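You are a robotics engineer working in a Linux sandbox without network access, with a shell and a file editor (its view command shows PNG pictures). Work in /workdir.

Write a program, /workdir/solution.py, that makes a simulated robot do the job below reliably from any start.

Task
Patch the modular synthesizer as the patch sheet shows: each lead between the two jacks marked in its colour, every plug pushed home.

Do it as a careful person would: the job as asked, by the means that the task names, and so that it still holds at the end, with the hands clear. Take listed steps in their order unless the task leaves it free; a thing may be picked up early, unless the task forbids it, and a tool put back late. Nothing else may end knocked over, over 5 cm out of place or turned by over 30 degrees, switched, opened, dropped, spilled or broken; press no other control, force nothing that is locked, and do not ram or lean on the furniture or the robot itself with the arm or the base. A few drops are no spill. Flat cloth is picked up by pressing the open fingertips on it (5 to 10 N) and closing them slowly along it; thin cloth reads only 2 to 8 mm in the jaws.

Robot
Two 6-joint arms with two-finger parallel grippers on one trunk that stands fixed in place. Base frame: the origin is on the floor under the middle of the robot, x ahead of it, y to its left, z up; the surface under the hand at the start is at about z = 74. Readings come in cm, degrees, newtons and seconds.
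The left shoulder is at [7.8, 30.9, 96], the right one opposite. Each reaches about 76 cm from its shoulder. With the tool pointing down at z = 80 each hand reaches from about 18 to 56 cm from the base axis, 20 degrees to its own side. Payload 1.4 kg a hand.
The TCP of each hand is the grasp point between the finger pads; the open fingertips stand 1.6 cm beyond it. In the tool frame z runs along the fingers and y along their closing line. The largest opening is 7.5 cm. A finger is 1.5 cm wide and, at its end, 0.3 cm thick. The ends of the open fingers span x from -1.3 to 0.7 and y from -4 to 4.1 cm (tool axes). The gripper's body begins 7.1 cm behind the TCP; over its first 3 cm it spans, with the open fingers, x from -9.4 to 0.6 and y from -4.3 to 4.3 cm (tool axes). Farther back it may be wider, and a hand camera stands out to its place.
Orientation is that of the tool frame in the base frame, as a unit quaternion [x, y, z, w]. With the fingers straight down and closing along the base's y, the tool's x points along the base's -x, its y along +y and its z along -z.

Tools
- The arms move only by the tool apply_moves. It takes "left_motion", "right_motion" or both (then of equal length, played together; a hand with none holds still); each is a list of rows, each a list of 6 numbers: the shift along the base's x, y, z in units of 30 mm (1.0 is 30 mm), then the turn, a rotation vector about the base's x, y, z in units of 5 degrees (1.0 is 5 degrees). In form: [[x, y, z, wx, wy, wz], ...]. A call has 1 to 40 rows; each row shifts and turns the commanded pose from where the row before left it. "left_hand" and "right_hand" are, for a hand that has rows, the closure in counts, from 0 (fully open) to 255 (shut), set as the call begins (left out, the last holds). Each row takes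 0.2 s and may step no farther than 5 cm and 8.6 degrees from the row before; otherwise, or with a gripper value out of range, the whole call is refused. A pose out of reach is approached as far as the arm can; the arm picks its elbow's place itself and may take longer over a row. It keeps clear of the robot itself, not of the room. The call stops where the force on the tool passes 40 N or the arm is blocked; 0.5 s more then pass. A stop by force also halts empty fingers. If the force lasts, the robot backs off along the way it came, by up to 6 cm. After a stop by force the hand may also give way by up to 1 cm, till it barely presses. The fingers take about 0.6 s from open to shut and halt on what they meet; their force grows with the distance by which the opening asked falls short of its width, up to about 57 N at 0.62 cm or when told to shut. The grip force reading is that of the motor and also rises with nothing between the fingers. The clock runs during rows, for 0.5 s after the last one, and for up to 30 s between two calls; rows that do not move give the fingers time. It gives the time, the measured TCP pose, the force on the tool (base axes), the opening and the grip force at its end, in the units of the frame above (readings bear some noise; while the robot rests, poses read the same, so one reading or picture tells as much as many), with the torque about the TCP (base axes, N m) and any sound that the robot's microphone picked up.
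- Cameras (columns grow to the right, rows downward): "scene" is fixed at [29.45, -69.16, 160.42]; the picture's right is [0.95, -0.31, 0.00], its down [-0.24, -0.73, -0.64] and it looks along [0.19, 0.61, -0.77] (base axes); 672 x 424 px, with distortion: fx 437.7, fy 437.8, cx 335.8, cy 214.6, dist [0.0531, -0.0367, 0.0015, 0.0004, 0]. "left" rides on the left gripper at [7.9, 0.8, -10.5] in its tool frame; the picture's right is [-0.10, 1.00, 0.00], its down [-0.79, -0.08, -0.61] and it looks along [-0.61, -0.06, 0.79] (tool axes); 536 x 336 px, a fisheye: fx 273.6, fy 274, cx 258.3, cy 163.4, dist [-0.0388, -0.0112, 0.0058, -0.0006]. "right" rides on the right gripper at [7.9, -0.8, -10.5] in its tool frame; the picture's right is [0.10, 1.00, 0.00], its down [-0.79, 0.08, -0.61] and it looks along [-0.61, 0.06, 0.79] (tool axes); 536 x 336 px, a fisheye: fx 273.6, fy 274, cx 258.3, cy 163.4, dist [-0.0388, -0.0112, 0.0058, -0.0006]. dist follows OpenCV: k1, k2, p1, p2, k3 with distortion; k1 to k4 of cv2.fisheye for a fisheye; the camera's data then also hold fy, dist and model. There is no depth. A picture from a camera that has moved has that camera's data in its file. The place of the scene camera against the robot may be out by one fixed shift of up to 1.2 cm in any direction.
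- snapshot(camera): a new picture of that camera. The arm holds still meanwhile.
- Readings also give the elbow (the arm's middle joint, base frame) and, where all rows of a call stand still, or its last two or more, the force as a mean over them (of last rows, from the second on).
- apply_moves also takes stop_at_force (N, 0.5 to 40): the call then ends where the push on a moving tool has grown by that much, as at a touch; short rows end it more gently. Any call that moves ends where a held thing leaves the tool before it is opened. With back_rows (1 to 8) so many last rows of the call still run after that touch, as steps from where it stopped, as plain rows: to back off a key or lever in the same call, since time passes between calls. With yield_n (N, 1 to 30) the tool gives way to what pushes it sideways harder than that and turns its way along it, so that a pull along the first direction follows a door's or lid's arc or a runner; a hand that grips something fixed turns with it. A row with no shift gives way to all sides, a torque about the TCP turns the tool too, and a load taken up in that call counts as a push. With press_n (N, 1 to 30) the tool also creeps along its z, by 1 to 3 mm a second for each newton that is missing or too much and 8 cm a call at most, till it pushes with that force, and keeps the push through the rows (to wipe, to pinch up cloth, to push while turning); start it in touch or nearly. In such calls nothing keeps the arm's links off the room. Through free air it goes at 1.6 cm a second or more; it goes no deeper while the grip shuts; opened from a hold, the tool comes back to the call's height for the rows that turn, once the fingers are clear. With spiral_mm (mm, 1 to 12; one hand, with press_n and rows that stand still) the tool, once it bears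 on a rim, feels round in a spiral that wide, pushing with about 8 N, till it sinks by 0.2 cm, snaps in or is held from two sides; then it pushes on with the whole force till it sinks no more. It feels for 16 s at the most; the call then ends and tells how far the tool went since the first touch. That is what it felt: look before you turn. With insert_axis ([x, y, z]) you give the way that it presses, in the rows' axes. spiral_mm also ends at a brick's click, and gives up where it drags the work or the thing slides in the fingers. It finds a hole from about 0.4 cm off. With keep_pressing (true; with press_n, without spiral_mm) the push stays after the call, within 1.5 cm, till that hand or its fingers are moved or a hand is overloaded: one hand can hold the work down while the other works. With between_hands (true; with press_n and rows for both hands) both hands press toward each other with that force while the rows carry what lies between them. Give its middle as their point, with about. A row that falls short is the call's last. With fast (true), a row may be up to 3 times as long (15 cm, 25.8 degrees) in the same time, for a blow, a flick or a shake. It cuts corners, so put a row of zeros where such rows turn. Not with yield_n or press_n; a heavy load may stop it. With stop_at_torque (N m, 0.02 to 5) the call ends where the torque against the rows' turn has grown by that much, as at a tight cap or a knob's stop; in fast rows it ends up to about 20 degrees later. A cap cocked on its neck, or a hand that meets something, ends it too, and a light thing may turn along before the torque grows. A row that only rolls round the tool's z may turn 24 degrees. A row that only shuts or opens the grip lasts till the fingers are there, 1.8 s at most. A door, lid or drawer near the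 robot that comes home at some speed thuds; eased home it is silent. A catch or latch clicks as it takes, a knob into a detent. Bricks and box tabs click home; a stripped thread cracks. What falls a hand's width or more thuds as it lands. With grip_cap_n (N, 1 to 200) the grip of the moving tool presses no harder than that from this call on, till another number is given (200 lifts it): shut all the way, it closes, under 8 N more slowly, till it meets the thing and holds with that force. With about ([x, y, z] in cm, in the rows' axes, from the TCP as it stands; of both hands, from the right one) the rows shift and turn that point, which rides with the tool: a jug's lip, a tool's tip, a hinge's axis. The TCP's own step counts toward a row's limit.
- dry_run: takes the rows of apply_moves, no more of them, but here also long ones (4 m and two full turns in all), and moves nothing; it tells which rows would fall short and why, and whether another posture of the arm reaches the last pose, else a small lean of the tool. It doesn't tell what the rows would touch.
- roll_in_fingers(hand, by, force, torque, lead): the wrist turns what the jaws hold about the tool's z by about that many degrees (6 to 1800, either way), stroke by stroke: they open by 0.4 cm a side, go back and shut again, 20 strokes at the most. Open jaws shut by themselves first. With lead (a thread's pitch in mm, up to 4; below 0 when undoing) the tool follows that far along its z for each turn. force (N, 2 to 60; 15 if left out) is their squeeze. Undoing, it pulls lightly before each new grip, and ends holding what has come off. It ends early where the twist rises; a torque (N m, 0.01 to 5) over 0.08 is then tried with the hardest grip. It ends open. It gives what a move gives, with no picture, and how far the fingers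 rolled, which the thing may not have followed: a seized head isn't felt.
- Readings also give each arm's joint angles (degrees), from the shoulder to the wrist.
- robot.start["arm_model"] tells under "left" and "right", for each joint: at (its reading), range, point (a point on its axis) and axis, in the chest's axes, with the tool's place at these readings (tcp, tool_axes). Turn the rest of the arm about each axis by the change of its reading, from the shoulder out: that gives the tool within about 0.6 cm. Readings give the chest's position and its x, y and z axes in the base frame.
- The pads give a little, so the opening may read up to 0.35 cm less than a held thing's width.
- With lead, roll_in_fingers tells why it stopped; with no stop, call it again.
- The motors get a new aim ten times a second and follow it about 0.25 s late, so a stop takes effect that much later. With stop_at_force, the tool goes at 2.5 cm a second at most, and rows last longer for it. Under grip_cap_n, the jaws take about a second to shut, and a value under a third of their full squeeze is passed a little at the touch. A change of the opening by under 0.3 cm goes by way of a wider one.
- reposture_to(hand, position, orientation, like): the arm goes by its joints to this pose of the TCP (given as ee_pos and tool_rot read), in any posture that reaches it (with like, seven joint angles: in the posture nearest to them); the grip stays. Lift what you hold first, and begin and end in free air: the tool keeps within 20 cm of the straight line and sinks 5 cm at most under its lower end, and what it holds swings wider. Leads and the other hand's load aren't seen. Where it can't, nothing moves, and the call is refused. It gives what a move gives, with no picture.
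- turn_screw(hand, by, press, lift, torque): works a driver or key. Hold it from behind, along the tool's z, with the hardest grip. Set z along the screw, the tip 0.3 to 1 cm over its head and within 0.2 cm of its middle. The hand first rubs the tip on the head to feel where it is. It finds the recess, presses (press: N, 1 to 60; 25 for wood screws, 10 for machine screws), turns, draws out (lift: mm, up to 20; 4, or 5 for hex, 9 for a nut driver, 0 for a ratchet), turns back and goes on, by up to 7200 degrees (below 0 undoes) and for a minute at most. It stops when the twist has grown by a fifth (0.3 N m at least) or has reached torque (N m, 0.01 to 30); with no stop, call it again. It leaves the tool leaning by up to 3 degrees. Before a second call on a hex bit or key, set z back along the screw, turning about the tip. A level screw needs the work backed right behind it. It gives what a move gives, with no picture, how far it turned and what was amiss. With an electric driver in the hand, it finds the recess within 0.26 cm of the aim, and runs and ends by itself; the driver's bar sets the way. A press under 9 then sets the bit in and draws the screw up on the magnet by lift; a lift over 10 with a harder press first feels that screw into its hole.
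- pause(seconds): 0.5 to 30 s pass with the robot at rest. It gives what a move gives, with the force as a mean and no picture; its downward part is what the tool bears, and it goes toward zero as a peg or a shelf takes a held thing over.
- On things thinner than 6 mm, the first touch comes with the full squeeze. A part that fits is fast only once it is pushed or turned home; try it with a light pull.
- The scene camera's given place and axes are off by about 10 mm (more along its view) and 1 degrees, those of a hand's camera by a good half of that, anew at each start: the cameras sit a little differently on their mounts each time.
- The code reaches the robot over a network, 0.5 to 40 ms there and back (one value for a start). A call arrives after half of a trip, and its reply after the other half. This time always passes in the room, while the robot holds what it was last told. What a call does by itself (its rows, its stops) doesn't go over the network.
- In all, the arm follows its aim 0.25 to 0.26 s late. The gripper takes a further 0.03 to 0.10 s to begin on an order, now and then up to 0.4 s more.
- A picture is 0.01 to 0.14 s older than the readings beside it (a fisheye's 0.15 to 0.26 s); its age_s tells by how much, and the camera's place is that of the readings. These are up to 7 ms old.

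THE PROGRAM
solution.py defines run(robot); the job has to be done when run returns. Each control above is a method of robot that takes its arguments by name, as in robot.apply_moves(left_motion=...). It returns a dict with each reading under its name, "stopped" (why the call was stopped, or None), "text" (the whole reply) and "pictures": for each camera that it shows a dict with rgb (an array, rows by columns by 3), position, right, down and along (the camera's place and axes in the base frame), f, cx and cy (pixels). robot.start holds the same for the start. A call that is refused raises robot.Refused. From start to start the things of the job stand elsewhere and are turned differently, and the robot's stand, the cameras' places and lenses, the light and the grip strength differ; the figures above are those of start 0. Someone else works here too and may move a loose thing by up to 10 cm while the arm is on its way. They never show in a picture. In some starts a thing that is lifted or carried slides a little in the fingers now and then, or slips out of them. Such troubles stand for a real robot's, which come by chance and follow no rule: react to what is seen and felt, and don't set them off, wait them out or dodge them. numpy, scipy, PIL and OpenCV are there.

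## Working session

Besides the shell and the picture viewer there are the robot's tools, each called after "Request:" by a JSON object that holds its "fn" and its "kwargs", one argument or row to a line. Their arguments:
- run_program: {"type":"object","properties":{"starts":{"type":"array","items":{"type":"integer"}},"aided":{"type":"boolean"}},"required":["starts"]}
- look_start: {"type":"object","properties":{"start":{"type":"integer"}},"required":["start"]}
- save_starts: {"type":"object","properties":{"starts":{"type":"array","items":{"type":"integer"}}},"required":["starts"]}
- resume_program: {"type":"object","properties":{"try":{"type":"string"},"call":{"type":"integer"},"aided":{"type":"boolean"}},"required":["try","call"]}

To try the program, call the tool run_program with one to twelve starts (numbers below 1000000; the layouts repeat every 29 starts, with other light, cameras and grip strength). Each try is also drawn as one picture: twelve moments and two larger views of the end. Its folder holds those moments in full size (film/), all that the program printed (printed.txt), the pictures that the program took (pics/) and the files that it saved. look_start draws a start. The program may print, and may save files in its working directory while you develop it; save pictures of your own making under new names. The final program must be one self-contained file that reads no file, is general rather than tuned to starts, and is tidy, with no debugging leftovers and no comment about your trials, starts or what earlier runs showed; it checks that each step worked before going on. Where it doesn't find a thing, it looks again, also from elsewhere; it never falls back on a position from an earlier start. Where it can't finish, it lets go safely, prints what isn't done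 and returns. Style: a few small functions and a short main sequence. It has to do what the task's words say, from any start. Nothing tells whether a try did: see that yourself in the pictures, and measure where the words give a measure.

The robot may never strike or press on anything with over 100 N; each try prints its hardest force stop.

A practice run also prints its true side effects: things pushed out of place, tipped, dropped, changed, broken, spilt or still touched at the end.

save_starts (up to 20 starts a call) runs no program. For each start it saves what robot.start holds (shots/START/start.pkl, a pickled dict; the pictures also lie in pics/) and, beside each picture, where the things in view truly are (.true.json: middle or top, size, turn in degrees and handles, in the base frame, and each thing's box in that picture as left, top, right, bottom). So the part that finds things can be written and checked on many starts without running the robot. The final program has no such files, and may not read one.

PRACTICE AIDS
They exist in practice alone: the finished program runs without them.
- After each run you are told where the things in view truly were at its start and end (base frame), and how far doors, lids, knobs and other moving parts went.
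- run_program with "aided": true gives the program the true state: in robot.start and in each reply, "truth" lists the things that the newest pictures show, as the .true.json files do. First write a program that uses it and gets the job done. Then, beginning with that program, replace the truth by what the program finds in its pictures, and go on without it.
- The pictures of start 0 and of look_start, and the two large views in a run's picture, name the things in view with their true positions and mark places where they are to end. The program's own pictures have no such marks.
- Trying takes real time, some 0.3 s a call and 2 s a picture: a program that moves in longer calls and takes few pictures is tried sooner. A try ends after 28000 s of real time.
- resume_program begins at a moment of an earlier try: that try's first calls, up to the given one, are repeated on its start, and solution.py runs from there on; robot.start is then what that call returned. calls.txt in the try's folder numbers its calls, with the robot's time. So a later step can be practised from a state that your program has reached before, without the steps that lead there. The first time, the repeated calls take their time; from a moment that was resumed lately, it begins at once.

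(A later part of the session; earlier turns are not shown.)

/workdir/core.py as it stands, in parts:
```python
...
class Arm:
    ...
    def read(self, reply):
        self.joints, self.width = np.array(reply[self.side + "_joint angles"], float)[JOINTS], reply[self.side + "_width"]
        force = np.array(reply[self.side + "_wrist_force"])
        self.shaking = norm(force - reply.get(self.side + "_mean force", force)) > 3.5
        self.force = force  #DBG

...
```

View /workdir/runs/047_start459/film.png

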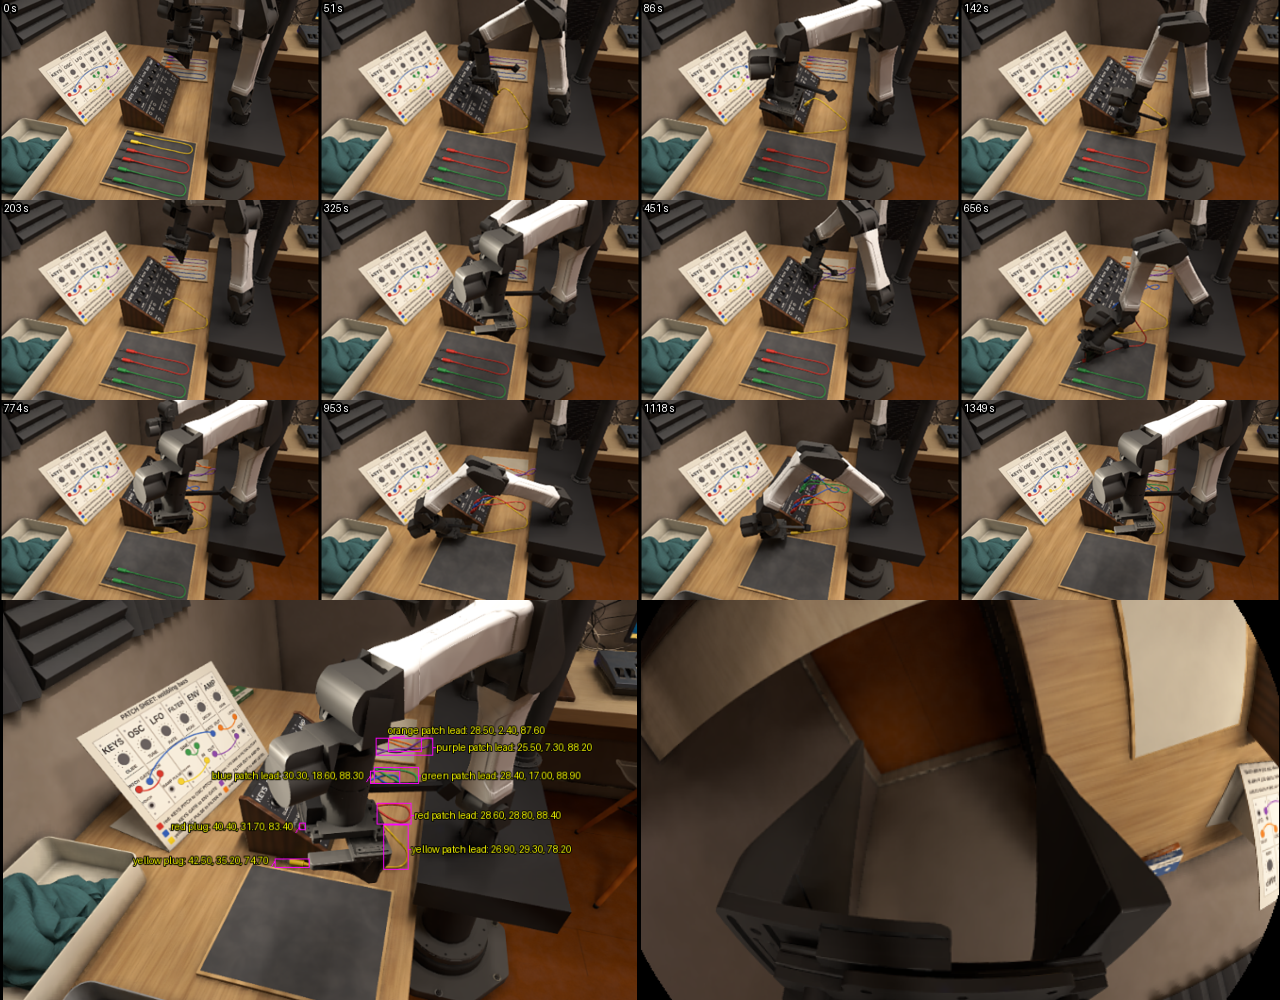

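```bash
cd /workdir; python3 - <<'E'
import glob
from PIL import Image, ImageDraw
for name, ss in (('a', range(452,458)), ('b', range(458,464))):
    W,H=640,400
    M=Image.new('RGB',(W*2,H*3))
    for i,s in enumerate(ss):
        f=Image.open(f'runs/047_start{s}/film.png').convert('RGB')
        im=f.crop((0,600,640,1000))
        ImageDraw.Draw(im).text((4,4),str(s),fill='yellow')
        M.paste(im,((i%2)*W,(i//2)*H))
    M.save(f'/tmp/end047_{name}.png')
for s in range(452,464):
    p=sorted(glob.glob(f'runs/047_start{s}/pics/*.png')+glob.glob(f'runs/047_start{s}/pics/*.jpg'))
    print(s,len(p),[x.split('/')[-1] for x in p[-5:]], repr(open(f'runs/047_start{s}/printed.txt').read()[-300:]))
E
```

```text
452 90 ['494_left.png', '502_left.png', '506_left.png', '531_left.png', '533_left.png'] 'Every lead is patched and home.\n'
453 152 ['754_left.png', '756_left.png', '763_left.png', '778_left.png', '780_left.png'] 'the blue plug does not find its jack\nthe fingers missed the blue plug\nthe blue plug and its jack are not in sight\nthe blue plug has not gone into its jack\nthe blue plug is not where it was\nthe blue plug and its jack are not in sight\nEvery lead is patched and home.\n'
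454 84 ['469_left.png', '471_left.png', '478_left.png', '493_left.png', '495_left.png'] 'Every lead is patched and home.\n'
455 92 ['453_left.png', '455_left.png', '459_left.png', '474_left.png', '477_left.png'] 'Every lead is patched and home.\n'
456 84 ['436_left.png', '438_left.png', '445_left.png', '460_left.png', '462_left.png'] 'Every lead is patched and home.\n'
457 85 ['470_left.png', '472_left.png', '475_left.png', '490_left.png', '493_left.png'] 'Every lead is patched and home.\n'
458 85 ['468_left.png', '470_left.png', '475_left.png', '490_left.png', '492_left.png'] 'Every lead is patched and home.\n'
459 196 ['789_left.png', '792_right.png', '794_right.png', '800_left.png', '802_left.png'] 'llow plug\nthe fingers missed the yellow plug\nno loose yellow plug is to be seen\nthe fingers missed the yellow plug\nthe left arm stopped short\nno hand gets at a plug\nno hand gets at a plug\nno hand gets at a plug\nno hand gets at a plug\nno hand gets at a plug\nno hand gets at a plug\nNot patched: yellow\n'
460 89 ['436_left.png', '439_left.png', '442_left.png', '457_left.png', '459_left.png'] 'Every lead is patched and home.\n'
461 94 ['481_left.png', '488_left.png', '492_left.png', '507_left.png', '509_left.png'] 'Every lead is patched and home.\n'
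462 101 ['511_left.png', '513_left.png', '516_left.png', '531_left.png', '533_left.png'] 'the green plug does not find its jack\nEvery lead is patched and home.\n'
463 88 ['487_left.png', '489_left.png', '495_left.png', '512_left.png', '514_left.png'] 'Every lead is patched and home.\n'
```

```bash
cd /workdir; python3 - <<'E'
import glob
from PIL import Image, ImageDraw
for name, ss in (('a', range(452,458)), ('b', range(458,464))):
    W,H=800,500
    M=Image.new('RGB',(W*2,H*3))
    for i,s in enumerate(ss):
        p=sorted(glob.glob(f'runs/047_start{s}/pics/*_left.png'))[-1]
        im=Image.open(p).convert('RGB').resize((W,H),Image.LANCZOS)
        ImageDraw.Draw(im).text((4,4),str(s),fill='yellow')
        M.paste(im,((i%2)*W,(i//2)*H))
    M.save(f'/tmp/last047_{name}.png')
E
```

```text
(no output)
```

View /tmp/last047_a.png

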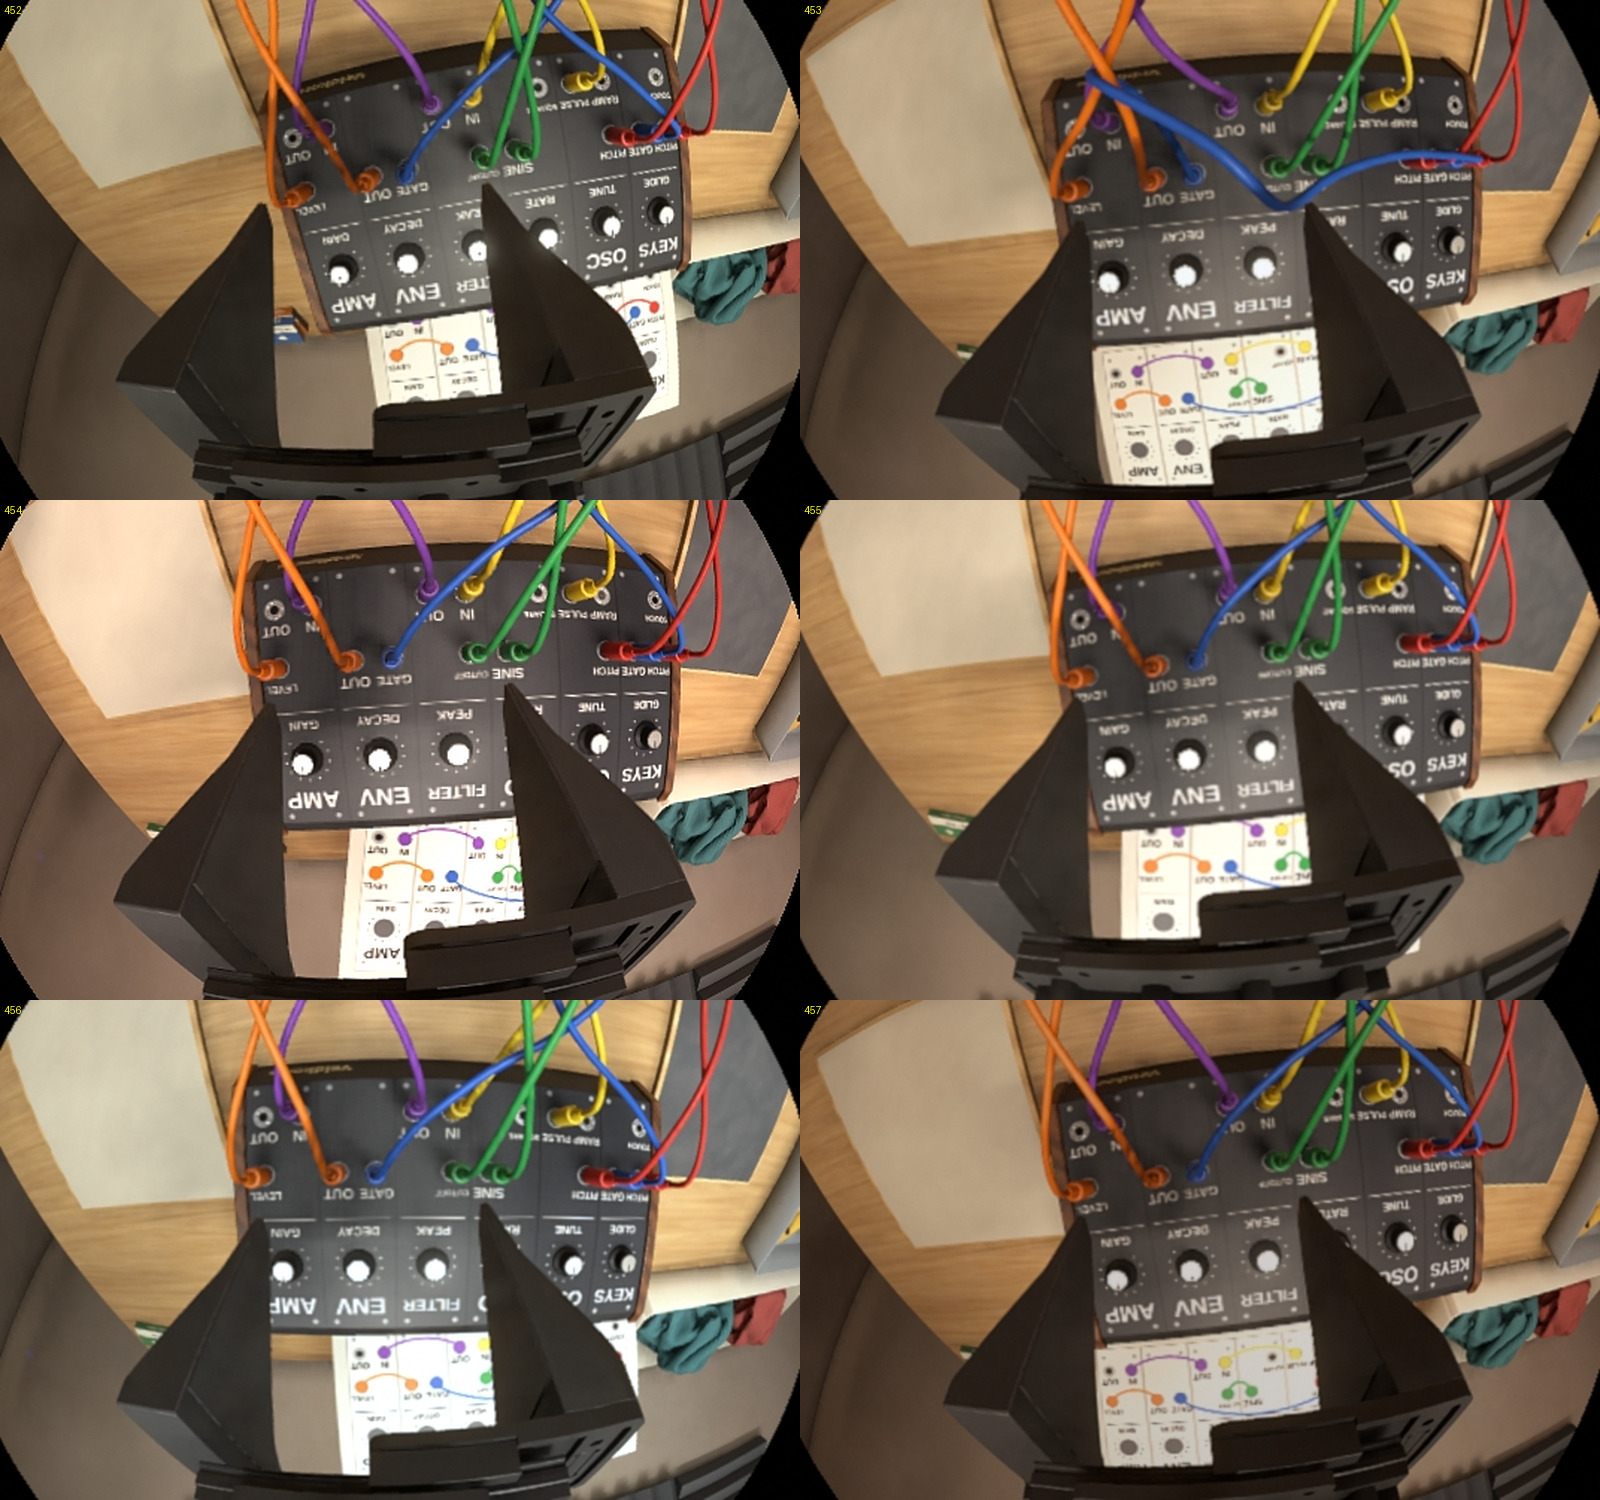

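View /tmp/last047_b.png

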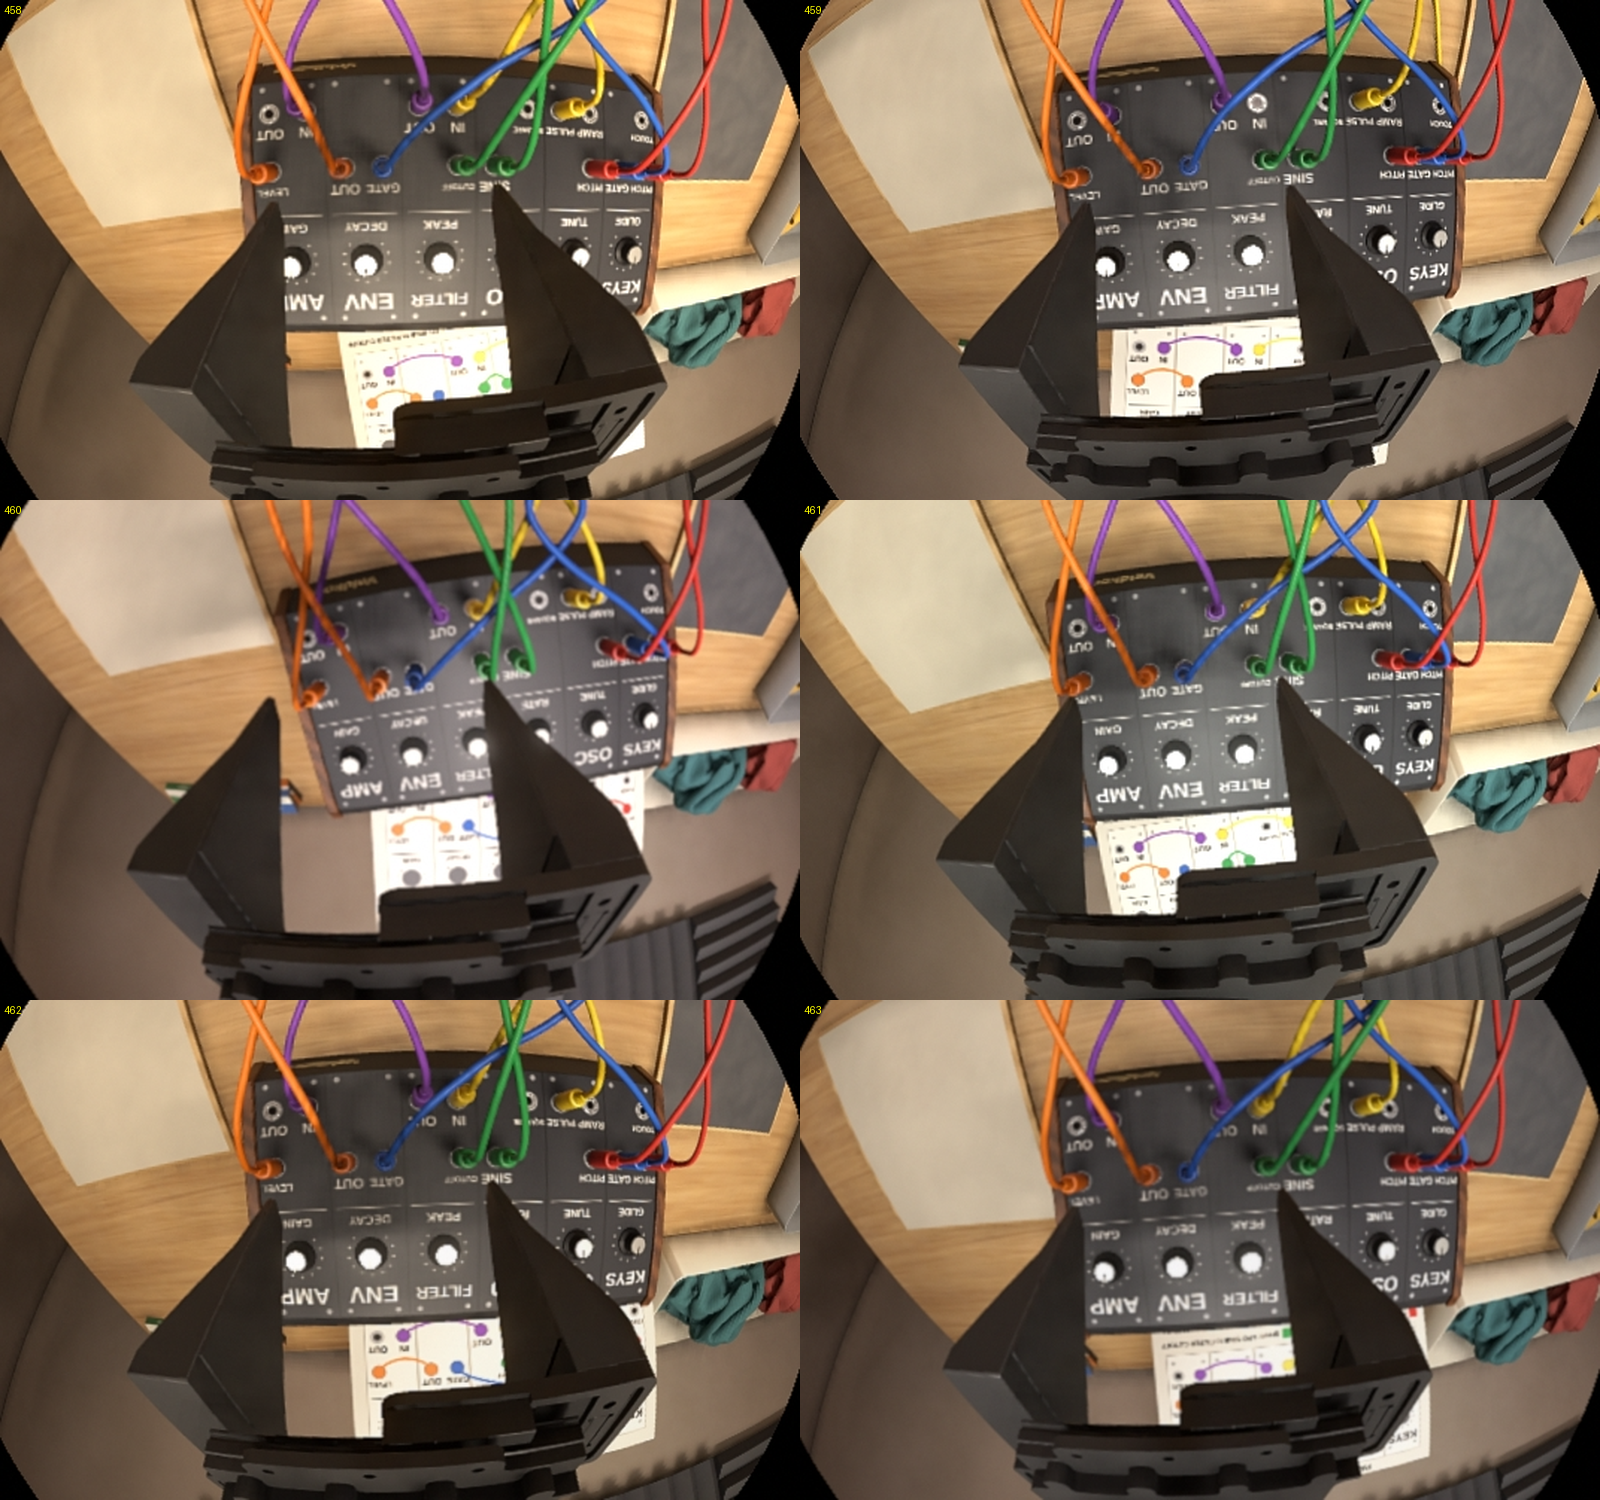

